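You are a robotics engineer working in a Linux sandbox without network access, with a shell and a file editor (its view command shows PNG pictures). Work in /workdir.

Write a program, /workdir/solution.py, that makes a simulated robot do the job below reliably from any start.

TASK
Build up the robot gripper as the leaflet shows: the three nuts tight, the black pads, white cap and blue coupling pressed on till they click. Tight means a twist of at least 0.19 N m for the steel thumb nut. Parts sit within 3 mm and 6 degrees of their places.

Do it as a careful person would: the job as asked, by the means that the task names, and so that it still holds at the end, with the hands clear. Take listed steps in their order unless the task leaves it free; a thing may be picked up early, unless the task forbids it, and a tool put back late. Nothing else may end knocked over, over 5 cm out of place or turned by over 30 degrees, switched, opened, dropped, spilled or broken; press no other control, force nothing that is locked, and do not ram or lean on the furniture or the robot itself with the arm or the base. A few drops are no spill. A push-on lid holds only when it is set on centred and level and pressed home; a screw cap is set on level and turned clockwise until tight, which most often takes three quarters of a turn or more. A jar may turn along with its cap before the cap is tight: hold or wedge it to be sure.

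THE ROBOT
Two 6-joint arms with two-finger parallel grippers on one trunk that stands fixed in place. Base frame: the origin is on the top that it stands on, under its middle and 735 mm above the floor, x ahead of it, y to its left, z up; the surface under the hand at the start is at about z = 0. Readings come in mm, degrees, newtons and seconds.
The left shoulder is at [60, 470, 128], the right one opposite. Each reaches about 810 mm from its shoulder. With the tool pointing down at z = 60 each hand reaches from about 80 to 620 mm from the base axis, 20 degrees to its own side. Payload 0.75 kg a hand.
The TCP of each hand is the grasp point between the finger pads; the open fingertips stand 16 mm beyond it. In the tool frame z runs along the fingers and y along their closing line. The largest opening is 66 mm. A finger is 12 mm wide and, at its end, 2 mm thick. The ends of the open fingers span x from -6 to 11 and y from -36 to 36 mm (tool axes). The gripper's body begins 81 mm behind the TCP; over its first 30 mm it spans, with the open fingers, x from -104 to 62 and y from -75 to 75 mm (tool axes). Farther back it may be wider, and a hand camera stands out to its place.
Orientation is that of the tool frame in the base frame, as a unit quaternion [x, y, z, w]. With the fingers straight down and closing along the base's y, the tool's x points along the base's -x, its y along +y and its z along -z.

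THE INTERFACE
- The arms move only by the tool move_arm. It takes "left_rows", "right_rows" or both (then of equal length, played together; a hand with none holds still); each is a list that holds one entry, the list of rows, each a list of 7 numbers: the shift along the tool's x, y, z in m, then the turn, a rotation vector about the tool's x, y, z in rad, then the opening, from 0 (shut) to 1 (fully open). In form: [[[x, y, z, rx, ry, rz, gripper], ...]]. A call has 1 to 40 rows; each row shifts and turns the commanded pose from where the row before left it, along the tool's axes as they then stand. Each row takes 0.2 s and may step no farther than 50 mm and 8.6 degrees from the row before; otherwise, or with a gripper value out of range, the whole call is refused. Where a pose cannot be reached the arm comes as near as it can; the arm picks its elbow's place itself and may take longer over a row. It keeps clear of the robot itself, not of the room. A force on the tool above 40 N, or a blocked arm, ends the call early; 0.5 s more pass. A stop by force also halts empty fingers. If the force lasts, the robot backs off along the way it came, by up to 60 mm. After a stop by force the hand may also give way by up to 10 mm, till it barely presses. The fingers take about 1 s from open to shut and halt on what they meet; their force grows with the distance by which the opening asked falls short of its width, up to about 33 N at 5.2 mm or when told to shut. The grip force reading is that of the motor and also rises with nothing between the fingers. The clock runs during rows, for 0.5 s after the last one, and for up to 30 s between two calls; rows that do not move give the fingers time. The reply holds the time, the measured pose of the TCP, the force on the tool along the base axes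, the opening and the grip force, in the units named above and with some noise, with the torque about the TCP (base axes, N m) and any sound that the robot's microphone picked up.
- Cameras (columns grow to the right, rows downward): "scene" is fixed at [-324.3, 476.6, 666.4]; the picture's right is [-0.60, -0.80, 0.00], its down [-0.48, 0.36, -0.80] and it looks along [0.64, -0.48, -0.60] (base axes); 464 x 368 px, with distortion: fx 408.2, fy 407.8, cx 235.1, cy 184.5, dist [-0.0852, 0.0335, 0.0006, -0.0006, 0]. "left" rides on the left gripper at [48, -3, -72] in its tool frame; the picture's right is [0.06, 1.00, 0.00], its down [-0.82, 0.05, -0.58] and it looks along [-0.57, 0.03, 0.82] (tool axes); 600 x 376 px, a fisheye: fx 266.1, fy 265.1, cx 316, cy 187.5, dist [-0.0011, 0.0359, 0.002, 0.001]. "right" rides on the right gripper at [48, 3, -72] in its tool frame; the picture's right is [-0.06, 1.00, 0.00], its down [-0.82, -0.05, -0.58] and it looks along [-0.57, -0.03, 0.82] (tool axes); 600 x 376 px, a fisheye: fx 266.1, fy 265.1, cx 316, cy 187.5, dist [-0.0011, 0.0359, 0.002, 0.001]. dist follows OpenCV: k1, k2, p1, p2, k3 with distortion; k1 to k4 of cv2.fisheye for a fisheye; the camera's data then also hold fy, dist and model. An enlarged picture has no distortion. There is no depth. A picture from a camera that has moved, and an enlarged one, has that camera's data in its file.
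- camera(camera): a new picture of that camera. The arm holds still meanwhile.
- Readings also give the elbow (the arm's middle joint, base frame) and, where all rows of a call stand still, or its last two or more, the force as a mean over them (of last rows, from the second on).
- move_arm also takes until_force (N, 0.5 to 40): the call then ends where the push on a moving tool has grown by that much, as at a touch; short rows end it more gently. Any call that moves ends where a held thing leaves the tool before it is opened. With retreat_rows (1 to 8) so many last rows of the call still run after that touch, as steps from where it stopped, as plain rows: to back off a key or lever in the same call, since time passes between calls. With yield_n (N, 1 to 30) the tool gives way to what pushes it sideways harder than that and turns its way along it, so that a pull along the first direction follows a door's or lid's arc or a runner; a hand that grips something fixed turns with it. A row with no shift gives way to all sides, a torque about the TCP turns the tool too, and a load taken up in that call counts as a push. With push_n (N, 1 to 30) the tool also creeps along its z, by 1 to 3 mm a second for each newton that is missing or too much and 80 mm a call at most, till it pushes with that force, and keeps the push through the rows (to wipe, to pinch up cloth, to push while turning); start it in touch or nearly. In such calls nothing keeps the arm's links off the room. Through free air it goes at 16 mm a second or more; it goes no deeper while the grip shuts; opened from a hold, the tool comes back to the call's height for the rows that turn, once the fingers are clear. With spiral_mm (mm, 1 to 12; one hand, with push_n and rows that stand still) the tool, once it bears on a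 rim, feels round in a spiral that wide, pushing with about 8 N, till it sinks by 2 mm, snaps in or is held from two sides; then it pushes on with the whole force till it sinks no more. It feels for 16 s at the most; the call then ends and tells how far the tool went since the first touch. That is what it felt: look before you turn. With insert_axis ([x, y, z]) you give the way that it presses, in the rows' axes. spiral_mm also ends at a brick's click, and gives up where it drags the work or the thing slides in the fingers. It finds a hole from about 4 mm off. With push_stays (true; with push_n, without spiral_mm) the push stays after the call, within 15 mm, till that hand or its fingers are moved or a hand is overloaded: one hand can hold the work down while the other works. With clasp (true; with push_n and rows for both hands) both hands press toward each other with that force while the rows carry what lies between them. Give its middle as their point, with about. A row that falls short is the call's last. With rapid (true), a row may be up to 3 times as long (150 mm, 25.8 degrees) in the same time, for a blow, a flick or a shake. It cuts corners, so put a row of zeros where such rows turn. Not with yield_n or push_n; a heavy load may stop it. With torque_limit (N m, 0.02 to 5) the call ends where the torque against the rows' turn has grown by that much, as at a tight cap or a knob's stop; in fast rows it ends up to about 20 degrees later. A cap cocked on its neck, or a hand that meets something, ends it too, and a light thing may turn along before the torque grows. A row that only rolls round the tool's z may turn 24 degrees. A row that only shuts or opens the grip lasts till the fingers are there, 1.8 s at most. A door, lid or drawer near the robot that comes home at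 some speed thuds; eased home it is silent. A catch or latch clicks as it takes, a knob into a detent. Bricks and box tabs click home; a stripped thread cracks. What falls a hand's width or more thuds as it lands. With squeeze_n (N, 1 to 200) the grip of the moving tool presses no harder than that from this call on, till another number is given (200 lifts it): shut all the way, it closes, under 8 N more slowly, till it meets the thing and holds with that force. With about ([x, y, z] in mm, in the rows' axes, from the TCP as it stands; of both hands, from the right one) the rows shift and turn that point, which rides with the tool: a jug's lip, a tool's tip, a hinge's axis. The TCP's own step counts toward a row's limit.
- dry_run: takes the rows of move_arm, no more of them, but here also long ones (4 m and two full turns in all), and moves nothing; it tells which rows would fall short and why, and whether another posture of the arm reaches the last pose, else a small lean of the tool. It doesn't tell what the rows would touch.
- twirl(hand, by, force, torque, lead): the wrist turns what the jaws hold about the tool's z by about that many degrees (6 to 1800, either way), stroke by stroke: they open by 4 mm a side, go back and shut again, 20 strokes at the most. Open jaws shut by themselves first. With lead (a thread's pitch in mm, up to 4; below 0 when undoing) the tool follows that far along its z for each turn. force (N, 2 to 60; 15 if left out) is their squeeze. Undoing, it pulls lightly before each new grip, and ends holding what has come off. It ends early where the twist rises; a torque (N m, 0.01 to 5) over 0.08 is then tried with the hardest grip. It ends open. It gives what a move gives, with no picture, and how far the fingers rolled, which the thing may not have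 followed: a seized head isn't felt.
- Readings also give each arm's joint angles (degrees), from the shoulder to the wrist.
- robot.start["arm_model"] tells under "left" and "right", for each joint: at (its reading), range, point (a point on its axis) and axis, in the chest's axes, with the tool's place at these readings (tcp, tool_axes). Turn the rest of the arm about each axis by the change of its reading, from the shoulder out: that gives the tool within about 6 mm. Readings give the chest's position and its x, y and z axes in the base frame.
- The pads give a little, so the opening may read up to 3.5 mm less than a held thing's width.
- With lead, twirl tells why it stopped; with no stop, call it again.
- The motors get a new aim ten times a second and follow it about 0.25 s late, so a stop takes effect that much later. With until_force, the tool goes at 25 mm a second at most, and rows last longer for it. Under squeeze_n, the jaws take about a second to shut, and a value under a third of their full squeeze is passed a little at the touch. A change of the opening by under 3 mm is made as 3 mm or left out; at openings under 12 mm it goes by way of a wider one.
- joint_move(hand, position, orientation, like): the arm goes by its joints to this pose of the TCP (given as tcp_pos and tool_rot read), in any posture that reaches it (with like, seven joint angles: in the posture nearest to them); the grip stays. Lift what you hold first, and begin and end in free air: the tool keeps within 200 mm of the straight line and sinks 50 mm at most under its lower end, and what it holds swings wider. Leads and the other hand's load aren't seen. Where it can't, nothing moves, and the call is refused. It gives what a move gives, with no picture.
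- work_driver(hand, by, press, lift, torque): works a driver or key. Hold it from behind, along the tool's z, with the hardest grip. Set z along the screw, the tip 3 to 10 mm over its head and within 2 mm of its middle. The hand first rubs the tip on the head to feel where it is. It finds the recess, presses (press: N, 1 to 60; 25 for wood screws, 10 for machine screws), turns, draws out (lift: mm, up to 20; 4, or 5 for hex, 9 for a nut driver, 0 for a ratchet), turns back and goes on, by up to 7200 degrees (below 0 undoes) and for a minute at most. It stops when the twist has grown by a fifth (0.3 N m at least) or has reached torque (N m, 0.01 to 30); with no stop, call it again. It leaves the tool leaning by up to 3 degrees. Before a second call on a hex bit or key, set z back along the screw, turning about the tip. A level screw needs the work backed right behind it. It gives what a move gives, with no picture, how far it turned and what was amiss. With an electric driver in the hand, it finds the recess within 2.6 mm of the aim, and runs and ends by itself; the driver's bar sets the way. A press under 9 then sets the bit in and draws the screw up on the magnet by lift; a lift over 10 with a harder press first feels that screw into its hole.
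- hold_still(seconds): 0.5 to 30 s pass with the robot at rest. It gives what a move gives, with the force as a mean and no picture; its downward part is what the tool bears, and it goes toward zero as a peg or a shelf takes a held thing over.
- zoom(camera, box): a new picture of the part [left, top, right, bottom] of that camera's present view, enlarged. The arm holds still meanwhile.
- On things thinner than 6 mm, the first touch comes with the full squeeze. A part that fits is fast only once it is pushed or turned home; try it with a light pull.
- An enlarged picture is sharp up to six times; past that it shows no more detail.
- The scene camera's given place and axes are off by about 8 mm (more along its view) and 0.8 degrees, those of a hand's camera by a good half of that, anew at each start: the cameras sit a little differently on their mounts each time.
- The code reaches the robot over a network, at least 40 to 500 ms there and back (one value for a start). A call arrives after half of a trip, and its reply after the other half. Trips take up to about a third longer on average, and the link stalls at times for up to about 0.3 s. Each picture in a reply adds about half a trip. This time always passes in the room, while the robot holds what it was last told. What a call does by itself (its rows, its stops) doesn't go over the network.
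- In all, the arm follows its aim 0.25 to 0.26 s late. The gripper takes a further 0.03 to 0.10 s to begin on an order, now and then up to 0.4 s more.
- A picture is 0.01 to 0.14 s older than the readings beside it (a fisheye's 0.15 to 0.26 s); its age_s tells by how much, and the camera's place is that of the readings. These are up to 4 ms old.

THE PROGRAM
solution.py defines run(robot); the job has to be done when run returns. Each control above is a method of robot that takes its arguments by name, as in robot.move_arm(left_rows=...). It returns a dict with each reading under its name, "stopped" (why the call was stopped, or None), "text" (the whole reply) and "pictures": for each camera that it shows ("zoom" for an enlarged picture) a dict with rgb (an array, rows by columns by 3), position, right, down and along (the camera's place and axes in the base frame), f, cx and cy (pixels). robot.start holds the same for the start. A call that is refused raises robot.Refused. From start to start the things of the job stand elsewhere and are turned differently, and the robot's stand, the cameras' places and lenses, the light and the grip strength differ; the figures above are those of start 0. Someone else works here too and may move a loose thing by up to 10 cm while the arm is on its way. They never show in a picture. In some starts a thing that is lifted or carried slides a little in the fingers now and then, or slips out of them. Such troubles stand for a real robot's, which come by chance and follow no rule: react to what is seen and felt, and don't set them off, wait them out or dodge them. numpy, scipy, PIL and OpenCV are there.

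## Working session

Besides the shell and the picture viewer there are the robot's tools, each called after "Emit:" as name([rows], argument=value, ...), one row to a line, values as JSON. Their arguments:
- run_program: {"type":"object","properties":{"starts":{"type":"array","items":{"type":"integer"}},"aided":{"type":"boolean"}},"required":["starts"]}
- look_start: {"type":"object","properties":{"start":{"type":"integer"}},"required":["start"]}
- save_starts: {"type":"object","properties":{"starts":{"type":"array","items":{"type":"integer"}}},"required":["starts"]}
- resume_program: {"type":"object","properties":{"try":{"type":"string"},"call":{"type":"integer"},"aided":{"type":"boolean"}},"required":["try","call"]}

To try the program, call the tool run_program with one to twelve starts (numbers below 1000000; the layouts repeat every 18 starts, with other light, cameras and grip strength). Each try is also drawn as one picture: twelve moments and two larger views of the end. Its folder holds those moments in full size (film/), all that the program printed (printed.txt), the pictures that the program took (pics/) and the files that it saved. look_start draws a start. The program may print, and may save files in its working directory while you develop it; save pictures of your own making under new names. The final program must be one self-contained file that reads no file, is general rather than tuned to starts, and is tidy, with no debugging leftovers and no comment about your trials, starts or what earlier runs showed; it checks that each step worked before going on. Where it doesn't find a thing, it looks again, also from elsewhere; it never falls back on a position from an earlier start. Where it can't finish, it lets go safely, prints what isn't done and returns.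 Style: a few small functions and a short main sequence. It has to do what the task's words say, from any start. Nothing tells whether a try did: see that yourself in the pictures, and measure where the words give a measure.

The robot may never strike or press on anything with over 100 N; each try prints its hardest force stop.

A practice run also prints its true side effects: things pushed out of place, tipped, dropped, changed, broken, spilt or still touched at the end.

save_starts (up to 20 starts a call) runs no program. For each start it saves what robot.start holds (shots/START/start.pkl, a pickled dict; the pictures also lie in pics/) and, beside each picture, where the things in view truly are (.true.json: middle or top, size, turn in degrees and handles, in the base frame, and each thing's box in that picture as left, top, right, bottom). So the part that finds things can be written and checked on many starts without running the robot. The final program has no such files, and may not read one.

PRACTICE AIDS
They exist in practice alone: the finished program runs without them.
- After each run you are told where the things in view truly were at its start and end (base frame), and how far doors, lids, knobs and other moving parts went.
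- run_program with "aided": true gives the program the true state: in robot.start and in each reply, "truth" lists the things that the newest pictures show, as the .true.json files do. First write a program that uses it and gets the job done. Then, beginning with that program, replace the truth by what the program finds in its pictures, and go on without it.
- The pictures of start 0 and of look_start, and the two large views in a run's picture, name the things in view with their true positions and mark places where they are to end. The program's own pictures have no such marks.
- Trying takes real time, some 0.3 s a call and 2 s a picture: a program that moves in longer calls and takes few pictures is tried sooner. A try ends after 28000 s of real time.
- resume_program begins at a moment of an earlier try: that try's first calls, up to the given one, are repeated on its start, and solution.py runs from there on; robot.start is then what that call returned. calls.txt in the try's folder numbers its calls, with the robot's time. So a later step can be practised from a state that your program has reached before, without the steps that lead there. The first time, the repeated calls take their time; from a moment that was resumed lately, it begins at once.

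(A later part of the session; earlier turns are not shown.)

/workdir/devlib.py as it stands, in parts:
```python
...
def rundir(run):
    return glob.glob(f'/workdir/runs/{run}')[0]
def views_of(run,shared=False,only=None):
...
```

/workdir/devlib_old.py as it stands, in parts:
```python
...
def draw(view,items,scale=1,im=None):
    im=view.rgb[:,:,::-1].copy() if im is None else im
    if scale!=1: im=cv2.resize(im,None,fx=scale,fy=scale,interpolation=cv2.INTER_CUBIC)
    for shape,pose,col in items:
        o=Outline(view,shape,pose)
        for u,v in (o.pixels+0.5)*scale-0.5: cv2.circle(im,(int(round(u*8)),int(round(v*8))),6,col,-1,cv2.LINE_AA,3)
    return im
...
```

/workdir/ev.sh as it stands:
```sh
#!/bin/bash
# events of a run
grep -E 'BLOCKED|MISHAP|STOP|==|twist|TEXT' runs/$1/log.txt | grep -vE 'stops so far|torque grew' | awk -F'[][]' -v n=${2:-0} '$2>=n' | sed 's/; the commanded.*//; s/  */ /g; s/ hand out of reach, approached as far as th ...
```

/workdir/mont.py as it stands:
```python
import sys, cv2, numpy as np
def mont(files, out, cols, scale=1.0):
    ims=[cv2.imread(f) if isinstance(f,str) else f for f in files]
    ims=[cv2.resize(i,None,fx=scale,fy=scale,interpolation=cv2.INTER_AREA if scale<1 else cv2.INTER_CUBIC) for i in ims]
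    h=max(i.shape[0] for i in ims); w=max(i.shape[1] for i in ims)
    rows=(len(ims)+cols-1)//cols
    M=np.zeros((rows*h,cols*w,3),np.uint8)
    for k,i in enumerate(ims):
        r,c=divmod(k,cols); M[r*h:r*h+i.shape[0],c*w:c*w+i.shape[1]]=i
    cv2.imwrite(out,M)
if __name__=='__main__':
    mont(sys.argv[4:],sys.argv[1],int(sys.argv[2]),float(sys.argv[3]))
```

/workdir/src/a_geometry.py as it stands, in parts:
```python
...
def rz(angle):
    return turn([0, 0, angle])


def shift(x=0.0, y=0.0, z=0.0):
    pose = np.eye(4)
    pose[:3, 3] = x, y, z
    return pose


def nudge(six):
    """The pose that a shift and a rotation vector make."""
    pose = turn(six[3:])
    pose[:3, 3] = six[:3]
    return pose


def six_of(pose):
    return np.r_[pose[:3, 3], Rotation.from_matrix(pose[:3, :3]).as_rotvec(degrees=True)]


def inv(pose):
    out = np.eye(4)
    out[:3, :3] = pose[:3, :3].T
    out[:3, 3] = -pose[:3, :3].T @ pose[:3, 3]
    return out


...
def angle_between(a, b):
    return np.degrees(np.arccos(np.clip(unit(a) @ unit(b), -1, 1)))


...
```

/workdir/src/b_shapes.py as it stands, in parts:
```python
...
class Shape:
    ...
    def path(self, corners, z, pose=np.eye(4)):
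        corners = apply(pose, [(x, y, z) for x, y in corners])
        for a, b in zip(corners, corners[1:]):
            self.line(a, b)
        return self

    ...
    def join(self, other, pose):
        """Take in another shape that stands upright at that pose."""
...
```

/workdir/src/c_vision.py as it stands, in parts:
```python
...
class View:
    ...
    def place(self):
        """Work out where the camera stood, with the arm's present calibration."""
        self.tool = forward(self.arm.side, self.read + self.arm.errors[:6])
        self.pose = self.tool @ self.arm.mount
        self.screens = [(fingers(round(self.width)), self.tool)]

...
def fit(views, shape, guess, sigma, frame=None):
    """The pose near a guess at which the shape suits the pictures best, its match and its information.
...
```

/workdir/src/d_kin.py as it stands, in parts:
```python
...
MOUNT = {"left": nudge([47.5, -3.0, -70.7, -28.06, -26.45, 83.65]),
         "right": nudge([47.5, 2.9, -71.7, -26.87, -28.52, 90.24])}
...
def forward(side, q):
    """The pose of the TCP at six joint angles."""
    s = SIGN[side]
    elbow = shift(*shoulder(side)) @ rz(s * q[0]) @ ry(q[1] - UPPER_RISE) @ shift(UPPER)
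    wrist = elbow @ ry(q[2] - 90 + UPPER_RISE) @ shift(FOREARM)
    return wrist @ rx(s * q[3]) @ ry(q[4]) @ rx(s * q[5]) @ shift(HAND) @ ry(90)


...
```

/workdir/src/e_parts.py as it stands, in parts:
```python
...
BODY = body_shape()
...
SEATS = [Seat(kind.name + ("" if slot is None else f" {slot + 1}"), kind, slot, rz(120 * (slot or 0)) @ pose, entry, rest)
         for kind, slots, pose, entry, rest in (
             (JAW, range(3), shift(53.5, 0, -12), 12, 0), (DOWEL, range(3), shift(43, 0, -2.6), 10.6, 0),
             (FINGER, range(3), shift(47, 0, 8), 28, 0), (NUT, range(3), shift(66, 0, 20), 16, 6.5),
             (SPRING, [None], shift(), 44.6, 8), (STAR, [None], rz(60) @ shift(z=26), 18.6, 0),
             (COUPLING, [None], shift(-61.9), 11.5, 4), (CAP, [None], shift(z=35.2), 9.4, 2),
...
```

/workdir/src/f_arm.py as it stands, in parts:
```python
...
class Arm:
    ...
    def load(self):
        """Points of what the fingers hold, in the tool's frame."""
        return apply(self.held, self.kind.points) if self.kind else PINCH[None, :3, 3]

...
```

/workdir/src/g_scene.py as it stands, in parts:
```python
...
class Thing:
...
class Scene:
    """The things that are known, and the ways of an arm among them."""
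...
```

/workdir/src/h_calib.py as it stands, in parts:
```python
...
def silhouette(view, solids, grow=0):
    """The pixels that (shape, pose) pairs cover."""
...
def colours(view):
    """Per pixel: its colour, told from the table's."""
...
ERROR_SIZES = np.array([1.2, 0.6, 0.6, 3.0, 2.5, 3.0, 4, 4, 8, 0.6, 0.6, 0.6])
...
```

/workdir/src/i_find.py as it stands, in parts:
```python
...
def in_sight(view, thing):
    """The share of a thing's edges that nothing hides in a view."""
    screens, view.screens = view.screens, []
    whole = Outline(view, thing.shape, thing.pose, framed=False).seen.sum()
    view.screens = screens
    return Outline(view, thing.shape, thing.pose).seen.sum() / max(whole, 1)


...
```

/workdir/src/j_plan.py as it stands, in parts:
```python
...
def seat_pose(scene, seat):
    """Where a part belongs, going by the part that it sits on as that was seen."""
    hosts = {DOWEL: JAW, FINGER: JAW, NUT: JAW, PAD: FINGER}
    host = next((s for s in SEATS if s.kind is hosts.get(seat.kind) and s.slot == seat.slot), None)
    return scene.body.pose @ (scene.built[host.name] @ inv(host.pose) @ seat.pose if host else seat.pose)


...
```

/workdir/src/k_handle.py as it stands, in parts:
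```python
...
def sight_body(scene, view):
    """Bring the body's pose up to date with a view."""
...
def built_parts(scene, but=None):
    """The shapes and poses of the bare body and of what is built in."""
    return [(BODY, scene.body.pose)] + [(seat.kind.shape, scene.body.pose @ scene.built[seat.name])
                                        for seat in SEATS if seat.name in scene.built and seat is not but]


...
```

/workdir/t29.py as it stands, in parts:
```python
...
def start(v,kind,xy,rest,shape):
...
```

```bash
cd /workdir && cut -c1-220 runs/027_start0/log.txt | grep -v 'stops so far'; tail -25 runs/027_start0/calls.txt
```

```text
[3]       reach [0.99 0.45 2.67] 0.5
[4]       reach [-0.44 -0.3  -1.02] 0.33
[4] reach [ 0.54 -0.21  1.    0.   -0.29 -0.16] q [55.78 29.01 53.85 -0.21 96.94 45.6 ] t 10.9 [-0.22, 0.04, -0.04]
[5] , 424.0]
right_tcp_pos: [339.6, -60.8, 192.0]
right_tool_rot: [-0.088, 0.996, -0.003, -0.004]
right_force: [-1.2, -2.5, 1.7]
right_moment: [-0.03, 0.03, 0.01]
right_grip_width: 66.0
right_grasp_force: 0.1
right_joint angles: [55.6, 29.5, 0.0, 54.5, 0.2, 96.7, 45.5]
right_elbow: [173.1, -305.0, 360.1]
chest position: [0.0, -0.0, 128.1]
chest axes: [[1.0, 0.0, 0.0], [0.0, 1.0, 0.0], [0.0, 0.0, 1.0]]
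[5] null [ 0.53 -0.72  8.    0.29  0.56 -0.1 ] q [55.58 29.45 54.46  0.19 96.69 45.5 ] t 11.8 [-0.03, 0.03, 0.01]
[6]       reach [-0.08 -1.18 -8.27] 0.86
[6] reach [ 0.17 -0.99  8.3   0.66  0.49 -0.24] q [55.65 29.67 54.16 -0.12 96.98 45.4 ] t 14.1 [-0.22, 0.07, -0.04]
[7] desync [5.3  1.04 6.4  1.92 2.07 1.76] q [ 56.11  31.08  51.46   0.21 100.27  47.9 ] t 14.9 [0.19, -0.07, 0.05]
[8]       reach [-6.91  2.86 -1.8 ] 2.99
[8] reach desynced [5.94 4.3  1.9  1.76 1.62 1.79] q [ 56.51  31.4   50.05   0.   100.95  48.3 ] t 17.2 [-0.22, 0.04, -0.04]
[9] , 424.0]
right_tcp_pos: [340.5, -58.6, 183.2]
right_tool_rot: [-0.084, 0.996, -0.013, -0.012]
right_force: [7.1, 11.9, 3.3]
right_moment: [-0.14, 0.16, -0.02]
right_grip_width: 66.0
right_grasp_force: 0.1
right_joint angles: [55.7, 31.3, 0.0, 53.0, 0.2, 97.8, 46.0]
right_elbow: [177.0, -299.0, 352.9]
chest position: [0.0, -0.0, 128.1]
chest axes: [[1.0, 0.0, 0.0], [0.0, 1.0, 0.0], [0.0, 0.0, 1.0]]
[9] resync [-0.74  1.29 16.8   1.42  1.62  0.34] q [55.64 31.33 53.02  0.18 97.8  46.  ] t 18.2 [-0.14, 0.16, -0.02]
[10]       reach [ 6.73 -3.42 -4.86] 2.61
[10] reach [-5.76 -4.77  4.8  -1.49 -1.25 -1.74] q [54.73 27.6  56.93  0.21 93.53 43.  ] t 20.5 [-0.21, 0.06, -0.04]
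[11]       reach [-0.38 -1.09  3.6 ] 0.11
[12]       reach [0.56 0.99 2.49] 0.29
[13]       reach [-0.93  0.26 -1.29] 0.34
[14]       reach [-0.46  0.19  0.09] 0.23
[14] reach [ 0.46  0.28 -0.1   0.11 -0.17  0.12] q [55.81 29.32 53.13 -0.2  97.51 45.9 ] t 29.7 [-0.23, 0.07, -0.01]
[15] roll 80 [-0.4  0.1 -0.3] [55.68 29.37 53.12  0.09 97.54 79.6 ] [0.16, -0.14, 0.0]
[16] roll 158 [-0.2 -0.  -3. ] [ 55.64  29.38  53.62   0.12  97.13 157.9 ] [0.0, 0.08, 0.02]
[17] roll 80 [ 0.1  0.1 -3. ] [55.62 29.4  53.59  0.11 97.09 80.2 ] [0.2, -0.12, 0.02]
[18] roll 0 [ 0.3  0.1 -3.1] [55.61 29.41 53.58  0.1  97.07  0.  ] [0.0, 0.02, 0.01]
[19] roll -80 [ 0.3 -0.1 -3.3] [ 55.6   29.45  53.57   0.1   97.14 -79.8 ] [0.03, 0.01, 0.0]
[20] roll -158 [ 0.3 -0.2 -3.4] [  55.59   29.46   53.56    0.1    97.18 -157.9 ] [-0.15, 0.15, -0.01]
[21] roll -80 [ 0.3 -0.  -3.3] [ 55.6   29.49  53.49   0.1   97.2  -80.  ] [0.15, -0.04, 0.0]
[22] roll 0 [ 0.5 -0.  -3.4] [55.58 29.51 53.48  0.09 97.18  0.  ] [0.02, 0.04, -0.01]
[23] roll 80 [ 0.6 -0.1 -3.5] [55.57 29.52 53.49  0.09 97.18 80.  ] [0.12, -0.07, -0.02]
[24] roll 158 [ 0.5 -0.2 -3.6] [ 55.57  29.51  53.51   0.09  97.2  158.  ] [0.03, 0.07, 0.03]
[25] roll 80 [-0.  -1.  -3.4] [55.57 29.57 53.38  0.09 97.6  80.2 ] [0.12, -0.07, 0.0]
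[26] roll 0 [ 0.5 -0.4 -2.9] [55.56 29.76 52.96  0.08 97.78  0.3 ] [0.02, -0.02, 0.0]
[27] roll -80 [ 0.7  0.3 -4.4] [ 55.59  29.77  53.24   0.09  97.36 -79.9 ] [-0.18, 0.13, 0.01]
[28] roll -158 [ 0.7  0.1 -4.8] [  55.57   29.77   53.32    0.09   97.34 -157.7 ] [0.16, -0.09, -0.01]
[29] roll -80 [ 0.4 -0.5 -4.7] [ 55.56  29.79  53.27   0.09  97.58 -79.8 ] [-0.13, 0.15, 0.03]
[30] roll 0 [ 0.5 -0.5 -4.7] [55.56 29.79 53.26  0.08 97.57  0.1 ] [-0.1, 0.15, 0.04]
[31]       reach [ 0.03 -0.06  1.49] 0.2
[31] reach [ 0.02 -0.1  -1.5  -0.13 -0.14  0.03] q [55.67 29.23 53.   -0.01 97.58 45.7 ] t 76.5 [-0.2, 0.06, 0.0]
[32] None
[32] [ 0.4 -0.1 -2.8] [ 55.62  29.52  53.35   0.01  97.33 159.9 ]
[33] [ 0.4 -0.1 -3. ] [ 55.62  29.51  53.4    0.01  97.29 160.  ]
[34] STOP move_arm stopped in row 2 (right hand): the force on the tool changed by as much as was asked; the commanded pose now lies on the row's line, as far along as the tool got 81.4
[34] stopped in row 2 (right hand): the force on the tool changed by as much as was asked; the commanded pose now lies on the row's line, as far along as the tool got
[34] [ 0.2 -0.4 -0.4] [ 55.62  29.51  52.9    0.01  97.79 160.1 ]
[35] [ 0.2 -0.4 -0.7] [ 55.62  29.55  52.89   0.01  97.82 160.1 ]
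[36] STOP move_arm stopped in row 2 (right hand): the force on the tool changed by as much as was asked; the commanded pose now lies on the row's line, as far along as the tool got 84.2
[36] stopped in row 2 (right hand): the force on the tool changed by as much as was asked; the commanded pose now lies on the row's line, as far along as the tool got
[36] [ 0.6 -0.8 -1.4] [ 55.57  29.61  52.93  -0.01  97.83 160.1 ]
[37] [ 0.5 -0.8 -1.6] [ 55.57  29.62  52.95  -0.01  97.84 160.2 ]
[38] .2, 422.9]
right_tcp_pos: [340.6, -60.6, 194.6]
right_tool_rot: [0.791, 0.611, -0.007, 0.003]
right_force: [-0.6, -1.7, 0.5]
right_moment: [0.09, -0.01, 0.0]
right_grip_width: 66.0
right_grasp_force: 0.0
right_joint angles: [55.6, 29.9, 0.0, 53.2, 0.0, 97.6, 160.2]
right_elbow: [174.1, -303.9, 358.1]
chest position: [0.0, -0.0, 128.1]
chest axes: [[1.0, 0.0, 0.0], [0.0, 1.0, 0.0], [0.0, 0.0, 1.0]]
[38] [ 0.6 -0.6 -5.4] [ 55.58  29.89  53.23  -0.01  97.64 160.2 ]
14 29.7 s move_arm
15 31.4 s move_arm
16 34.1 s move_arm
17 36.8 s move_arm
18 39.6 s move_arm
19 42.6 s move_arm
20 45.3 s move_arm
21 48.0 s move_arm
22 50.9 s move_arm
23 53.7 s move_arm
24 56.4 s move_arm
25 59.2 s move_arm
26 62.1 s move_arm
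27 65.0 s move_arm
28 67.7 s move_arm
29 70.4 s move_arm
30 73.2 s move_arm
31 76.5 s move_arm
32 78.5 s move_arm
33 80.2 s move_arm
34 81.4 s move_arm
35 83.0 s move_arm
36 84.2 s move_arm
37 85.8 s move_arm
38 86.7 s joint_move
```

```bash
cd /workdir && python3 - <<'EOF'
import pickle,glob
s=pickle.load(open(sorted(glob.glob('shots/*/start.pkl'))[0],'rb'))
for side in ('left','right'):
    print([ (j['range']) for j in s['arm_model'][side]['joints']] if 'joints' in s['arm_model'][side] else s['arm_model'][side])
EOF
grep -h "^\[[0-9]*\] errors" runs/02[26]*/log.txt | cut -c1-130; grep -h 'out of reach' runs/026*/log.txt | sed 's/.*as far as the arm can//' | cut -c1-120 | head -50; python3 -c "
from PIL import Image; import glob
print({Image.open(f).size for f in glob.glob('/workdir/runs/026_start3/pics/*zoom*.png')})"; du -sh runs; df -h . | tail -1
```

```text
{'at': [52.61, 21.13, 0.0, 55.65, 0.02, 104.21, 52.22], 'range': [[-175.0, 175.0], [-104.0, 70.0], [0.0, 0.0], [2.0, 178.0], [-175.0, 175.0], [-105.0, 126.0], [-175.0, 175.0]], 'point': [[60.0, 470.0, -48.0], [60.0, 470.0, 0.0], [60.0, 470.0, 0.0], [159.4, 340.0, 258.4], [277.6, 185.3, 304.2], [336.7, 107.9, 327.1], [335.6, 109.3, 222.3]], 'axis': [[0.0, 0.0, -1.0], [0.7946, 0.6072, 0.0], [0.0, 0.0, 0.0], [0.7946, 0.6072, 0.0], [-0.5911, 0.7735, -0.2288], [0.7946, 0.6071, -0.0003], [0.0106, -0.0133, 0.9999]], 'slides': [False, False, False, False, False, False, False], 'tcp': [334.7, 110.6, 127.3], 'tool_axes': [[-0.9999, 0.006, 0.0099], [0.0062, 0.9999, 0.0133], [-0.0098, 0.0133, -0.9999]]}
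{'at': [50.32, 6.88, 0.0, 75.93, -0.01, 98.03, 50.04], 'range': [[-175.0, 175.0], [-104.0, 70.0], [0.0, 0.0], [2.0, 178.0], [-175.0, 175.0], [-105.0, 126.0], [-175.0, 175.0]], 'point': [[60.0, -470.0, -48.0], [60.0, -470.0, 0.0], [60.0, -470.0, 0.0], [120.7, -396.8, 290.7], [247.4, -244.1, 315.7], [310.7, -167.7, 328.3], [309.8, -168.9, 223.5]], 'axis': [[0.0, 0.0, 1.0], [-0.7697, 0.6384, 0.0], [0.0, 0.0, 0.0], [-0.7697, 0.6384, 0.0], [0.6334, 0.7636, 0.1251], [-0.7697, 0.6385, -0.0002], [-0.0093, -0.0115, -0.9999]], 'slides': [False, False, False, False, False, False, False], 'tcp': [308.9, -170.0, 128.5], 'tool_axes': [[-1.0, -0.0041, 0.0086], [-0.0042, 0.9999, -0.0115], [-0.0085, -0.0115, -0.9999]]}
[54] errors right [-0.   -0.44 -0.05  2.79  0.17  1.02 -1.55 -1.66 12.48  0.22  0.1  -0.12] [276.74 -14.21  57.78   0.     0.     
[69] errors left [ 0.16 -0.19 -0.16 -0.74  0.45  1.22  1.4  -4.06  6.9  -0.16  0.26 -0.1 ] [284.01 -17.97  57.9    0.     0.    -0
[54] errors right [ 0.   -0.04 -0.   -0.12 -1.16  1.01 -2.19 -1.42  0.39 -0.02 -0.09 -0.3 ] [289.1  -20.82  57.61   0.     0.    -
[67] errors left [-0.6  -0.02  0.25  0.61  0.79 -1.01  1.63 -2.75  0.02 -0.15 -0.29  0.12] [284.23 -18.39  57.65   0.     0.     0
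[54] errors right [-0.   -0.04 -0.23 -0.26  1.77 -2.11 -1.4  -0.27  1.73  0.37  0.14  0.12] [280.24 -19.95  57.58   0.     0.    -
[69] errors left [-0.7  -0.16 -0.43  1.88  1.81 -1.72  4.44 -3.43 -1.4  -0.15 -0.28 -0.29] [281.73 -20.89  57.55   0.     0.    -0
[54] errors right [-0.   -0.07  0.02  1.14  1.09 -1.86  1.18 -0.41  1.5  -0.33  0.2   0.67] [278.93 -18.55  57.83   0.     0.     
[69] errors left [ 0.13 -0.06  0.01 -0.17  0.69 -3.05  2.24  2.13  4.08  0.01 -0.43 -0.12] [282.25 -20.24  57.89   0.     0.    -0
[54] errors right [-0.   -0.26 -0.27  2.78  0.25  1.01 -1.6  -1.71 12.45  0.22  0.12 -0.12] [276.91 -13.82  57.58   0.     0.     
[69] errors left [ 0.14 -0.13 -0.24 -0.78  0.49  1.2   1.48 -4.04  6.93 -0.18  0.25 -0.14] [284.43 -17.77  57.71   0.     0.    -0
[54] errors right [ 0.   -0.11  0.56 -2.07  0.47 -0.36  4.12  0.64 -5.15 -0.2   0.71  0.22] [286.79 -24.83  57.88   0.     0.    -
[65] errors left [-0.48 -0.19  0.11  2.46 -0.08  2.47 -1.1   0.41  4.2  -0.12 -0.04 -0.16] [282.88 -22.75  57.74   0.     0.    -0
[54] errors right [ 0.   -0.11  0.21 -0.76  0.24 -0.34  4.93  1.09  3.51  0.21  0.03 -0.07] [284.3  -21.52  57.7    0.     0.    -
[69] errors left [ 1.81  1.62 -1.9  -6.81  4.71  5.38  2.84 -6.41 -3.83  0.44 -0.09 -0.31] [276.33 -16.7   56.84   0.     0.     0
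[54] errors right [-0.   -0.   -0.05 -0.13 -1.15  0.89 -2.13 -1.38  0.41 -0.01 -0.11 -0.28] [289.19 -20.68  57.48   0.     0.    -
[67] errors left [-0.66  0.09  0.09  0.66  0.84 -1.08  1.59 -2.8  -0.07 -0.18 -0.28  0.11] [284.77 -18.4   57.44   0.     0.     0
[54] errors right [-0.    0.04 -0.03 -3.02  0.24  2.37 -1.78 -1.29  3.37  0.18 -0.04  0.3 ] [291.18 -26.17  57.68   0.     0.    -
[65] errors left [ 0.92 -0.    0.24 -1.92  1.    4.12 -2.54  2.74 -4.75  0.07  0.19 -0.06] [277.48 -18.77  57.32   0.     0.     0
[54] errors right [-0.    0.1  -0.07 -3.04 -1.12  1.81 -0.75 -1.8   0.18 -0.16  0.33  0.35] [296.47 -25.54  57.76   0.     0.    -
[65] errors left [  0.24  -0.31  -0.     0.11  -1.82   0.25  -1.73  -1.48 -10.11   0.09  -0.08  -0.01] [288.35 -21.19  57.55   0. 
: row 22 (row 22: joint 5 at its end (1 is at the shoulder); short by 12.0 mm and 6.0 degrees)
: row 1 (row 1: joint 5 at its end (1 is at the shoulder); short by 17.0 mm and 2.0 degrees)
: row 1 (row 1: joint 5 at its end (1 is at the shoulder); short by 14.0 mm and 2.0 degrees)
: row 1 (row 1: joint 5 at its end (1 is at the shoulder); short by 12.0 mm and 2.0 degrees)
: row 13 (row 13: joint 5 at its end (1 is at the shoulder); short by 8.0 mm and 3.0 degrees)
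: row 5 (row 5: joint 5 at its end (1 is at the shoulder); short by 10.0 mm and 3.0 degrees)
: row 4 (row 4: joint 5 at its end (1 is at the shoulder); short by 6.0 mm and 1.0 degrees)
: row 1 (row 1: joint 5 at its end (1 is at the shoulder); short by 11.0 mm and 1.0 degrees)
: row 1 (row 1: joint 5 at its end (1 is at the shoulder); short by 34.0 mm and 5.0 degrees)
: row 1 (row 1: joint 5 at its end (1 is at the shoulder); short by 12.0 mm and 4.0 degrees)
: row 1 (row 1: joint 5 at its end (1 is at the shoulder); short by 10.0 mm and 3.0 degrees)
: row 1 (row 1: joint 5 at its end (1 is at the shoulder); short by 12.0 mm and 7.0 degrees)
: row 2 (row 2: joint 5 at its end (1 is at the shoulder); short by 5.0 mm and 5.0 degrees)
: row 1 (row 1: joint 5 at its end (1 is at the shoulder); short by 21.0 mm and 4.0 degrees)
: row 3 (row 3: joint 5 at its end (1 is at the shoulder); short by 7.0 mm and 8.0 degrees)
: row 3 (row 3: joint 5 at its end (1 is at the shoulder); short by 4.0 mm and 3.0 degrees)
: row 5 (row 5: joint 2 at its end (1 is at the shoulder); short by 5.0 mm and 4.0 degrees)
: row 3 (row 3: joint 5 at its end (1 is at the shoulder); short by 15.0 mm and 7.0 degrees)
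: row 1 (row 1: the arm would meet the robot's body; short by 5.0 mm and 4.0 degrees)
: row 1 (row 1: the arm would meet the robot's body; short by 10.0 mm and 5.0 degrees)
: row 7 (row 7: the arm is stretched; short by 4.0 mm and 0.0 degrees)
: row 1 (row 1: the arm is stretched; short by 13.0 mm and 3.0 degrees)
: row 1 (row 1: the arm is stretched; short by 18.0 mm and 5.0 degrees)
: row 2 (row 2: joint 6 at its end (1 is at the shoulder); short by 26.0 mm and 7.0 degrees)
: row 1 (row 1: joint 6 at its end (1 is at the shoulder); short by 22.0 mm and 8.0 degrees)
: row 1 (row 1: joint 6 at its end (1 is at the shoulder); short by 18.0 mm and 7.0 degrees)
: row 1 (row 1: joint 6 at its end (1 is at the shoulder); short by 15.0 mm and 7.0 degrees)
: row 1 (row 1: joint 6 at its end (1 is at the shoulder); short by 11.0 mm and 8.0 degrees)
: row 1 (row 1: joint 6 at its end (1 is at the shoulder); short by 9.0 mm and 8.0 degrees)
: row 4 (row 4: the arm is stretched; short by 5.0 mm and 3.0 degrees)
: row 3 (row 3: joint 6 at its end (1 is at the shoulder); short by 17.0 mm and 8.0 degrees)
: row 1 (row 1: joint 6 at its end (1 is at the shoulder); short by 10.0 mm and 5.0 degrees)
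: row 17 (row 17: joint 5 at its end (1 is at the shoulder); short by 15.0 mm and 7.0 degrees)
: row 12 (row 12: joint 5 at its end (1 is at the shoulder); short by 10.0 mm and 3.0 degrees)
: row 20 (row 20: joint 6 at its end (1 is at the shoulder); short by 6.0 mm and 5.0 degrees)
: row 20 (row 20: joint 6 at its end (1 is at the shoulder); short by 12.0 mm and 6.0 degrees)
: row 20 (row 20: joint 6 at its end (1 is at the shoulder); short by 11.0 mm and 3.0 degrees)
: row 15 (row 15: the arm is stretched; short by 4.0 mm and 1.0 degrees)
: row 1 (row 1: the arm is stretched; short by 28.0 mm and 1.0 degrees)
: row 2 (row 2: the arm is stretched; short by 12.0 mm and 0.0 degrees)
: row 1 (row 1: the arm is stretched; short by 18.0 mm and 6.0 degrees)
: row 1 (row 1: the arm is stretched; short by 20.0 mm and 6.0 degrees)
: row 6 (row 6: the arm is stretched; short by 26.0 mm and 2.0 degrees)
: row 5 (row 5: the arm is stretched; short by 21.0 mm and 7.0 degrees)
{(600, 600)}
1.9G	runs
/dev/vda        252G  3.4G   78G   5% /
```

```bash
cd /workdir && grep -l "1.81  1.62" runs/*/log.txt; grep calib $(grep -l "1.81  1.62" runs/*/log.txt) | cut -c1-120; ./ev.sh 026_start11 | head -60
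```

```text
runs/026_start11/log.txt
[38] calib right 0 0 [ 5.43 -1.39  2.32  0.82  0.17  0.05] 0.84
[40] calib right 70 25 [ 1.79  7.57  0.25 -0.    0.11 -0.03] 0.81
[42] calib right 140 0 [ 0.15  0.06 -0.13 -0.34  0.41 -0.07] 0.86
[44] calib right 140 -35 [-0.48  0.17  0.21 -0.05  0.16  0.31] 0.88
[46] calib right 50 -35 [ 0.05  0.29 -0.39  0.34  0.31 -0.06] 0.91
[48] calib right -50 -35 [-0.38  0.12  0.03  0.19  0.01 -0.02] 0.84
[50] calib right -140 -30 [-0.   -0.1  -0.19  0.04  0.04 -0.08] 0.86
[52] calib right -140 10 [-0.29  0.52 -0.02 -0.1   0.22 -0.07] 0.87
[54] calib right -70 25 [-0.39  0.12  0.12  0.39  0.03 -0.04] 0.9
[57] calib left 70 25 [ -0.72 -15.17  14.7   -9.39   2.88  -3.  ] 0.9
[59] calib left 140 0 [-2.94  6.56  1.24 -0.25  0.26  0.71] 0.86
[61] calib left 50 -35 [-3.52  8.03 -3.11 -0.34 -1.16 -0.03] 0.85
[63] calib left -50 -35 [-0.43  2.45 -0.09  0.35  0.2  -0.04] 0.86
[65] calib left -140 -30 [ 0.72  0.72 -0.5  -0.09 -0.38 -0.06] 0.89
[67] calib left -140 10 [ 0.4  -0.67  0.63 -0.49 -0.41  0.19] 0.84
[69] calib left -70 25 [ 1.98 -3.67  4.42 -0.89 -1.12 -0.22] 0.86
[69] == base jaw base jaw 2 left 29 [145.12 109.32 23.63]
[102] == base jaw base jaw 1 left 36 [109.02 217.5 23.4 ]
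[135] == base jaw base jaw 3 left 47 [270.95 133.91 24.26]
[194] == brass dowel brass dowel 2 left 22 [ 70.25 -64.29 10.62]
[226] == brass dowel brass dowel 1 left 60 [266.15 71.13 10.87]
[253] BLOCKED
[322] == brass dowel brass dowel 3 left 204 [165.19 49.8 5.13]
[328] MISHAP the part does not show under the fingers
[332] == brass dowel brass dowel 3 left 204 [165.51 46.86 5.09]
[347] MISHAP the fingers have not closed on the part
[398] == brass dowel None right 262 [167.23 44.14 4.66]
[421] == brass dowel brass dowel 3 right 159 [ 370. -360. 5.]
[453] == red finger red finger 2 left 13 [189.82 313.63 7.96]
[485] == red finger red finger 1 left 24 [327.33 180.16 5.74]
[525] == red finger red finger 3 left 29 [428.32 195.62 5.79]
[574] == thumb nut thumb nut 1 right 1 [ 186.1 -106.05 7.57]
[690] twist [0. 0. 0.1 0.15 0.17 0.19 0.19 0.19 0.19 0.2 0.21 0.05 0.09 0.13 0.14 0.13 0.17 0.18 0.22 0.26] 1.4 24.2
[706] twist [0. 0. 0.13 0.23 0.32 0.34] 2.3 24.2
[710] == thumb nut thumb nut 3 right 48 [344.37 -94.12 8.15]
[827] twist [0. 0. 0.03 0.13 0.12 0.1 0.1 0.14 0. 0.09 0.12 0.09 0.15 0.19 0.24 0.21 0.27 0.32 0.34] 2.7 24.2
[831] == thumb nut None right 216 [ 267.52 -126.09 12.8 ]
[833] MISHAP the part is not where it was
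[837] == thumb nut thumb nut 2 right 2 [ 453.22 -405.07 7.95]
[926] STOP move_arm  3 (right hand): the force on the tool passed its limit at 40 N 
[926] MISHAP  3 (right hand): the force on the tool passed its limit at 40 N 
[1028] == thumb nut None right 220 [ 263.72 -125.82 12.81]
[1030] MISHAP the part is not where it was
[1034] == thumb nut None right 213 [ 264.31 -125.06 13.07]
[1036] MISHAP the part is not where it was
[1040] == thumb nut None right 216 [ 263.78 -125.22 13.04]
[1042] MISHAP the part is not where it was
[1046] == thumb nut None right 217 [ 263.88 -125.47 13.05]
[1048] MISHAP the part is not where it was
[1052] == thumb nut None right 217 [ 264.06 -125.46 13.05]
[1054] MISHAP the part is not where it was
[1058] == thumb nut None right 217 [ 264.24 -125.59 13.05]
[1064] MISHAP the part does not show under the fingers
[1068] == thumb nut None right 211 [ 265.12 -124.86 13.03]
[1073] MISHAP the part does not show under the fingers
[1077] == thumb nut None right 214 [ 265.44 -125.25 12.89]
[1083] MISHAP the part does not show under the fingers
[1087] == thumb nut None right 219 [ 266.54 -126.49 12.94]
[1093] MISHAP the part does not show under the fingers
```

```bash
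cd /workdir && cat devlib.py | head -60; sed -n 1,200p runs/026_start11/log.txt | grep -E '^\[(5[4-9]|6[0-9])\]' | grep -v patch | cut -c1-160; sed -n 54,70p runs/026_start11/calls.txt
```

```text
import pickle, sys, time, json, glob, os, re
for _f in sorted(glob.glob('/workdir/src/*.py')): exec(compile(open(_f).read(),_f,'exec'))
np.set_printoptions(precision=2, suppress=True, linewidth=200)
from mont import mont
_old=open('/workdir/devlib_old.py').read()
exec(_old[_old.index('def campose'):_old.index('def fingers')]); exec(_old[_old.index('def calib_shape'):_old.index('def cal_of')])
say=print
class FakeArm:
    mount=Arm.mount
    def __init__(s,side,errors=None,width=66): s.side=side; s.errors=np.zeros(12) if errors is None else errors; s.width=width
def rundir(run):
    return glob.glob(f'/workdir/runs/{run}')[0]
def views_of(run,shared=False,only=None):
    d=rundir(run); S=pickle.load(open(d+'/shots.pkl','rb')); files={int(os.path.basename(f).split('_')[0]):f for f in glob.glob(d+'/pics/*zoom.png')}
    order=sorted(files); arms={s:FakeArm(s) for s in SIGN}; out=[]
    if len(order)>len(S): order=order[len(order)-len(S):]
    for s,k in zip(S,order):
        if only is not None and s['n'] not in only: continue
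        s['rgb']=cv2.imread(files[k])[:,:,::-1].copy()
        a=arms[s['side']] if shared else FakeArm(s['side'],s['errors']); a.wood=s.get('wood'); a.width=s['width']
        v=View(s,a); v.n=s['n']; out.append(v)
    return (out,arms) if shared else out
def truth(start):
    d={}
    for c in('scene','left','right'):
        t=json.load(open(f'/workdir/shots/{start%18}/pics/000_{c}.true.json')); t=t['things'] if 'things' in t else t
        for x in t: d[(x['name'],tuple(x['centre']))]=x
    return list(d.values())
[54] calib right -70 25 [-0.39  0.12  0.12  0.39  0.03 -0.04] 0.9
[54] errors right [ 0.   -0.11  0.21 -0.76  0.24 -0.34  4.93  1.09  3.51  0.21  0.03 -0.07] [284.3  -21.52  57.7    0.     0.    -0.2 ]
[57] calib left 70 25 [ -0.72 -15.17  14.7   -9.39   2.88  -3.  ] 0.9
[59] calib left 140 0 [-2.94  6.56  1.24 -0.25  0.26  0.71] 0.86
[61] calib left 50 -35 [-3.52  8.03 -3.11 -0.34 -1.16 -0.03] 0.85
[63] calib left -50 -35 [-0.43  2.45 -0.09  0.35  0.2  -0.04] 0.86
[65] calib left -140 -30 [ 0.72  0.72 -0.5  -0.09 -0.38 -0.06] 0.89
[67] calib left -140 10 [ 0.4  -0.67  0.63 -0.49 -0.41  0.19] 0.84
[69] calib left -70 25 [ 1.98 -3.67  4.42 -0.89 -1.12 -0.22] 0.86
[69] errors left [ 1.81  1.62 -1.9  -6.81  4.71  5.38  2.84 -6.41 -3.83  0.44 -0.09 -0.31] [276.33 -16.7   56.84   0.     0.     0.23]
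[69] cork (252.0, 456.0) (168.0, 104.0) 0.7724288702011108 0.3189873417721519
[69] cork (267.6799621582031, -214.239990234375) (151.60369873046875, 96.1665267944336) 0.758752703666687 0.09448818897637795
[69] [3, 3, 3, 3, 1, 0, 1, 1, 3]
[69] CHECKPOINT 0 t 160.8 124.2 cpu 62 mem 338 20:48:57
[69] == base jaw base jaw 2 left 29 [145.12 109.32  23.63]
54 118.1 s zoom
55 124.2 s move_arm
56 129.8 s move_arm
57 129.9 s zoom
58 134.0 s move_arm
59 134.2 s zoom
60 139.3 s move_arm
61 139.5 s zoom
62 145.2 s move_arm
63 145.6 s zoom
64 151.7 s move_arm
65 151.8 s zoom
66 154.9 s move_arm
67 155.1 s zoom
68 160.8 s move_arm
69 161.0 s zoom
70 194.2 s move_arm
```

```bash
cd /workdir && cat > t30.py <<'EOF'
from devlib import *
run=sys.argv[1]
vs=views_of(run,only=set(range(36,70)))
S={s['n']:s for s in pickle.load(open(rundir(run)+'/shots.pkl','rb'))}
st=pickle.load(open(rundir(run)+'/ck_0.pkl','rb'))
body=st['body']; ims=[]; sight=[]
for v in vs:
    if v.arm.side!='left': continue
    v.arm.errors=st['arms']['left']['errors']; v.place()
    pose,score,_=max((fit([v],BODY,body,np.array([12,12,12,3.5,3.5,3.5])*k) for k in (0.2,0.5,1)),key=lambda t:t[1])
    print(v.n,v.read,six_of(inv(body)@pose),round(score,2),S[v.n].get('age_s'))
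    ims.append(draw(v,[(BODY,pose)]) if 0 else v.rgb)
    sight.append((v.read,inv(v.pose)@pose))
mont(ims)
B=shift(284.3,-21.5,57.7)@rz(-0.2)
def mis(x,use):
    g=[six_of(inv(B)@forward('left',r+x[:6])@MOUNT['left']@nudge(x[6:])@s)*[3,3,3,7,7,7] for k,(r,s) in enumerate(sight) if k in use]
    return np.r_[np.ravel(g),x/ERROR_SIZES]
for drop in [None]+list(range(len(sight))):
    use=[k for k in range(len(sight)) if k!=drop]
    r=least_squares(mis,np.zeros(12),args=(use,)); print(drop,round(r.cost),r.x)
    if drop in (None,0): print(mis(r.x,range(len(sight)))[:-12].reshape(-1,6)/[3,3,3,7,7,7])
EOF
python3 t30.py 026_start11
```

```text
57 [ 52.21  51.42  29.92  25.71 107.    77.52] [ 0.67  1.17 -0.38 -0.14  0.4  -0.78] 0.91 0.191
59 [ 56.69  27.82  66.66  18.55  76.17 109.94] [-0.07  0.01  0.15 -0.2   0.12 -0.07] 0.87 0.2
61 [66.54 30.88 59.01  0.69 78.09 32.76] [-0.31 -0.37 -0.43 -0.26 -0.13  0.11] 0.85 0.188
63 [ 60.39  26.35  62.09  13.87  79.29 -45.68] [-0.38  0.27  0.16 -0.1   0.51 -0.08] 0.86 0.214
65 [  62.05   42.83   37.48   12.73   99.79 -131.75] [ 0.05  1.19 -0.88  0.13  0.1  -0.25] 0.89 0.205
67 [  71.13   27.42   57.43   -3.29   85.23 -124.98] [-0.35 -0.09  0.12 -0.08 -0.18  0.3 ] 0.84 0.204
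69 [ 79.5   51.3   25.68 -20.08 106.78 -83.63] [ 0.76 -2.1   2.99 -0.55 -0.78  0.06] 0.86 0.2Traceback (most recent call last):
  File "/workdir/t30.py", line 14, in <module>
    mont(ims)
    ~~~~^^^^^
TypeError: mont() missing 2 required positional arguments: 'out' and 'cols'
```

```bash
cd /workdir && sed -i 's/^mont(ims)$//' t30.py && python3 t30.py 026_start11 | tail -24
```

```text
67 [  71.13   27.42   57.43   -3.29   85.23 -124.98] [-0.35 -0.09  0.12 -0.08 -0.18  0.3 ] 0.84 0.204
69 [ 79.5   51.3   25.68 -20.08 106.78 -83.63] [ 0.76 -2.1   2.99 -0.55 -0.78  0.06] 0.86 0.2
None 353 [ 1.21  2.89 -3.54 -6.7   4.51  4.37  2.69 -5.49 -7.38  0.39 -0.07 -0.33]
[[ 0.35  3.52 -1.95 -1.01  0.12 -0.61]
 [ 0.72 -0.2   0.84 -0.82 -0.29  0.07]
 [-2.12  0.36 -0.67 -0.71 -0.37  0.17]
 [ 0.48  1.54  0.57 -0.74  0.18  0.02]
 [ 1.01  2.04 -2.25 -0.55  0.03 -0.18]
 [-0.93 -1.03  0.62 -0.45 -0.23  0.34]
 [-2.03 -0.61  0.79 -0.75 -0.51  0.12]]
0 205 [ 1.16  3.05 -4.13 -6.68  5.08  4.15  3.65 -5.73 -5.51  0.48 -0.12 -0.37]
[[-0.1   5.6  -2.08 -1.08  0.23 -0.91]
 [ 0.35  0.51  0.64 -0.86 -0.25 -0.19]
 [-0.6   1.02 -0.7  -0.56 -0.21  0.05]
 [ 1.32  0.91  0.55 -0.53  0.26 -0.22]
 [ 0.21  2.13 -2.38 -0.41 -0.01 -0.41]
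 [-1.   -1.16  0.37 -0.25 -0.28  0.29]
 [-1.69  0.05  0.26 -0.5  -0.43  0.25]]
1 319 [ 1.16  2.8  -3.5  -6.62  4.44  4.31  2.82 -5.36 -6.88  0.51 -0.17 -0.4 ]
2 297 [ 1.25  2.79 -3.17 -6.68  4.22  4.45  2.77 -5.77 -8.61  0.28 -0.14 -0.38]
3 317 [ 1.16  2.81 -3.3  -6.65  4.35  4.34  2.71 -5.74 -8.19  0.27 -0.07 -0.33]
4 285 [ 1.16  2.87 -3.5  -6.67  4.5   4.3   1.97 -5.81 -7.29  0.37  0.01 -0.25]
5 326 [ 1.24  2.91 -3.61 -6.7   4.53  4.47  2.73 -5.27 -7.33  0.43 -0.01 -0.29]
6 288 [ 1.37  2.96 -3.42 -6.89  4.35  4.57  2.34 -4.25 -8.64  0.41  0.01 -0.28]
```

```bash
cd /workdir && cat > t31.py <<'EOF'
from devlib import *
import collections
res=collections.defaultdict(list)
for run in sys.argv[1:]:
  for k in range(1,20):
    f=rundir(run)+f'/ck_{k}.pkl'
    if not os.path.exists(f): continue
    st=pickle.load(open(f,'rb')); vs=views_of(run,only={st['call']})
    if not vs: continue
    v=vs[0]; sc=Scene([]); sc.body=Thing(BODY,st['body']); sc.built=st['built']
    last=list(sc.built)[-1]; nxt=next((s.kind for s in SEATS if s.name not in sc.built),None)
    for seat in SEATS:
        if seat.name==last or (seat.kind is nxt and seat.name not in sc.built):
            v.screens=v.screens[:1]+built_parts(sc,seat)
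            place=seat_pose(sc,seat)
            if in_sight(v,Thing(seat.kind.shape,place))<0.35: continue
            pose,score,_=fit([v],seat.kind.shape,place,[0.6,0.6,3,1,1,2])
            inside=silhouette(v,[(seat.kind.shape,pose)])&~silhouette(v,v.screens[:1],3)
            col=(colours(v)[inside]==seat.kind.colour).mean()
            lean=angle_between(v.pose[:3,3]-place[:3,3],[0,0,1])
            res[seat.kind.name,seat.name==last].append(f'{score:.2f}/{col:.1f}/{np.median(v.rgb[inside]):.0f}/{lean:.0f}')
for k in sorted(res): print(k,' '.join(res[k]))
EOF
python3 t31.py 026_start3 026_start1 026_start0 026_start2 025_start4 2>&1 | cut -c1-330
```

```text
/workdir/t31.py:19: RuntimeWarning: Mean of empty slice.
  col=(colours(v)[inside]==seat.kind.colour).mean()
numpy/_core/_methods.py:144: RuntimeWarning: invalid value encountered in scalar divide
  ret = ret.dtype.type(ret / rcount)
numpy/_core/fromnumeric.py:3860: RuntimeWarning: Mean of empty slice.
  return _methods._mean(a, axis=axis, dtype=dtype,
('base jaw', False) 0.40/0.7/89/48 0.71/0.9/109/47 0.44/0.7/64/46
('base jaw', True) 0.84/0.9/84/23 0.78/1.0/92/26 0.81/1.0/87/26 0.82/0.9/95/20 0.82/0.9/122/19 0.87/1.0/97/11 0.81/0.9/73/22 0.83/0.9/93/21 0.83/1.0/70/15 0.83/0.9/88/20 0.83/0.9/72/20 0.76/1.0/79/19
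('black pad', False) 0.27/0.5/93/30 0.37/0.4/93/30 0.48/0.5/69/14 0.12/0.9/17/65 0.38/0.6/62/61 0.22/0.6/106/24 0.32/0.5/108/26 0.44/0.1/99/24 0.64/0.4/63/9 0.25/0.6/53/36 0.27/0.9/113/31 0.26/0.6/112/25 0.00/nan/nan/25 0.63/0.5/69/6 0.20/0.1/114/64 0.27/0.5/145/24 0.31/0.5/156/24 0.62/0.4/88/7 0.55/1.0/21/64 0.43/0.6/87/61 0.38
('black pad', True) 0.51/0.9/12/55 0.74/1.0/24/11 0.75/0.9/19/54 0.83/1.0/27/21 0.80/0.9/14/57 0.80/0.9/20/54 0.83/0.9/42/16 0.83/0.9/24/57
('blue coupling', False) 0.06/0.0/142/21
('blue coupling', True) 0.82/0.8/46/60 0.80/0.8/40/60 0.82/0.8/43/57 0.82/0.8/65/59
('brass dowel', False) 0.68/0.0/70/24 0.71/0.0/53/16 0.76/0.0/56/46 0.66/0.0/83/46 0.73/0.0/44/21 0.63/0.0/69/16
('brass dowel', True) 0.79/0.8/70/21 0.76/0.8/80/22 0.80/0.8/76/20 0.81/0.8/68/20 0.81/0.9/75/18 0.75/0.7/92/33 0.81/0.8/62/19 0.75/0.8/65/19 0.79/0.8/66/26 0.78/0.8/66/20 0.80/0.8/72/21 0.76/0.8/64/20
('red finger', False) 0.33/0.0/98/23 0.38/0.0/131/31 0.31/0.0/92/49 0.17/0.0/97/48 0.40/0.0/109/37 0.31/0.0/108/48 0.28/0.0/105/47 0.32/0.0/137/45 0.42/0.0/79/30 0.29/0.0/71/50 0.30/0.0/68/49 0.18/0.0/116/47 0.32/0.0/88/23 0.39/0.0/125/32 0.34/0.0/83/47 0.21/0.0/85/46
('red finger', True) 0.86/0.8/46/25 0.89/0.7/46/22 0.86/0.8/39/17 0.89/0.8/56/21 0.88/0.8/53/16 0.84/0.8/57/19 0.89/0.8/36/23 0.91/0.8/41/17 0.88/0.8/44/16 0.88/0.8/41/22 0.90/0.7/48/22 0.85/0.8/46/20
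('spring', False) 0.24/0.5/48/21 0.19/0.7/63/25 0.09/0.6/58/23 0.07/0.7/67/28
('spring', True) 0.78/1.0/78/17 0.85/0.9/93/21 0.78/0.9/62/19 0.88/0.9/73/31
('thumb nut', False) 0.34/0.2/44/10 0.23/0.2/61/12 0.27/0.2/49/7 0.22/0.2/49/13
('thumb nut', True) 0.92/0.8/198/23 0.92/0.8/151/22 0.81/0.8/117/23 0.92/0.8/200/22 0.88/0.8/172/21 0.88/0.8/125/22 0.90/0.8/197/21 0.94/0.8/183/21 0.86/0.8/144/21 0.89/0.8/201/22 0.87/0.8/166/22 0.92/0.8/167/21
('white cap', True) 0.83/0.9/139/29 0.81/0.9/115/22 0.81/0.9/109/21 0.78/0.9/163/21
('yellow star', False) 0.12/0.0/90/21 0.12/0.0/96/26 0.15/0.0/104/23 0.16/0.0/85/38
('yellow star', True) 0.93/0.9/112/13 0.89/0.9/136/34 0.87/0.9/103/32
```

```bash
cd /workdir && cat > t32.py <<'EOF'
from devlib import *
for run in sys.argv[1:]:
    st=pickle.load(open(rundir(run)+'/ck_0.pkl','rb')); out=[]
    for v in views_of(run,only=set(range(38,70))):
        v.arm.errors=st['arms'][v.arm.side]['errors']; v.place()
        sc=Scene([]); sc.body=Thing(BODY,st['body']); say=lambda *a:0
        sight_body(sc,v)
        v.screens=v.screens[:1]+built_parts(sc)
        for seat in SEATS[:3]:
            place=seat_pose(sc,seat)
            pose,score,_=fit([v],seat.kind.shape,place,[0.6,0.6,3,1,1,2])
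            out.append(f"{score:.2f}/{(inv(place)@pose)[2,3]:.0f}/{angle_between(v.pose[:3,3]-place[:3,3],[0,0,1]):.0f}")
    print(' '.join(sorted(out)[-14:]))
EOF
python3 t32.py 026_start3 026_start1 2>&1 | cut -c1-330
```

```text
    body [ 0.04 -0.05 -0.51  0.07 -0.16 -0.04] 0.86
    body [ 0.29 -0.14 -0.27 -0.04 -0.15  0.06] 0.84
    body [ 0.32 -0.17 -0.37 -0.18  0.06 -0.03] 0.85
    body [-0.13  0.03 -0.62 -0.02  0.11  0.1 ] 0.87
    body [ 0.11  0.07 -0.52  0.2   0.16 -0.09] 0.9
    body [-0.02 -0.05 -0.19  0.11 -0.15 -0.01] 0.85
    body [ 0.32  0.13 -0.35  0.29 -0.19 -0.06] 0.85
    body [-0.75  0.33 -0.45  0.01  0.14 -0.01] 0.83
    body [-0.35 -0.29 -0.62  0.19  0.12  0.09] 0.91
    body [ 0.06 -0.56 -0.37 -0.07 -0.   -0.01] 0.87
    body [ 0.07  0.33 -0.7  -0.01 -0.34  0.05] 0.83
    body [-0.09 -0.02 -0.08  0.04  0.05 -0.09] 0.85
    body [-0.09 -0.16 -0.39  0.04  0.06 -0.01] 0.88
    body [ 0.05  0.42 -0.66 -0.1  -0.08  0.05] 0.84
    body [0. 0. 0. 0. 0. 0.] 0.0
    body [0. 0. 0. 0. 0. 0.] 0.0
0.51/1/14 0.52/2/12 0.54/-0/18 0.54/1/14 0.54/1/15 0.55/1/13 0.56/-10/30 0.57/2/17 0.59/1/17 0.60/3/9 0.63/3/6 0.65/3/3 0.65/3/5 0.67/4/6
    body [ 0.07 -0.19 -0.19  0.09 -0.09 -0.02] 0.88
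    body [ 0.31 -0.34 -0.63 -0.03 -0.12  0.06] 0.84
    body [ 0.53  0.1   0.13 -0.09  0.04  0.01] 0.86
    body [-0.29  0.13 -0.2   0.    0.05  0.15] 0.88
    body [-0.12 -0.02 -0.66 -0.05  0.12  0.03] 0.92
    body [ 0.15  0.2   0.15  0.15 -0.12 -0.05] 0.86
    body [ 0.1   0.06 -0.13  0.13  0.05 -0.06] 0.86
    body [-0.06  0.08 -0.22 -0.11  0.13 -0.02] 0.87
    body [-0.91 -0.08 -0.63  0.11  0.1  -0.04] 0.91
    body [-0.02 -0.02 -0.31  0.04  0.   -0.12] 0.9
    body [-0.32  0.43 -0.12 -0.47 -0.46  0.4 ] 0.84
    body [ 0.12 -0.02 -0.32  0.   -0.11  0.08] 0.84
    body [ 0.1   0.1  -0.12  0.03  0.11 -0.11] 0.85
    body [-0.02  0.07 -0.16 -0.05  0.04  0.05] 0.87
    body [0. 0. 0. 0. 0. 0.] 0.0
    body [0. 0. 0. 0. 0. 0.] 0.0
0.53/2/16 0.54/-1/6 0.54/-10/37 0.54/-12/25 0.56/-10/30 0.56/0/14 0.56/2/12 0.57/1/17 0.58/1/17 0.58/2/4 0.59/2/18 0.59/3/9 0.64/4/6 0.69/4/2
```

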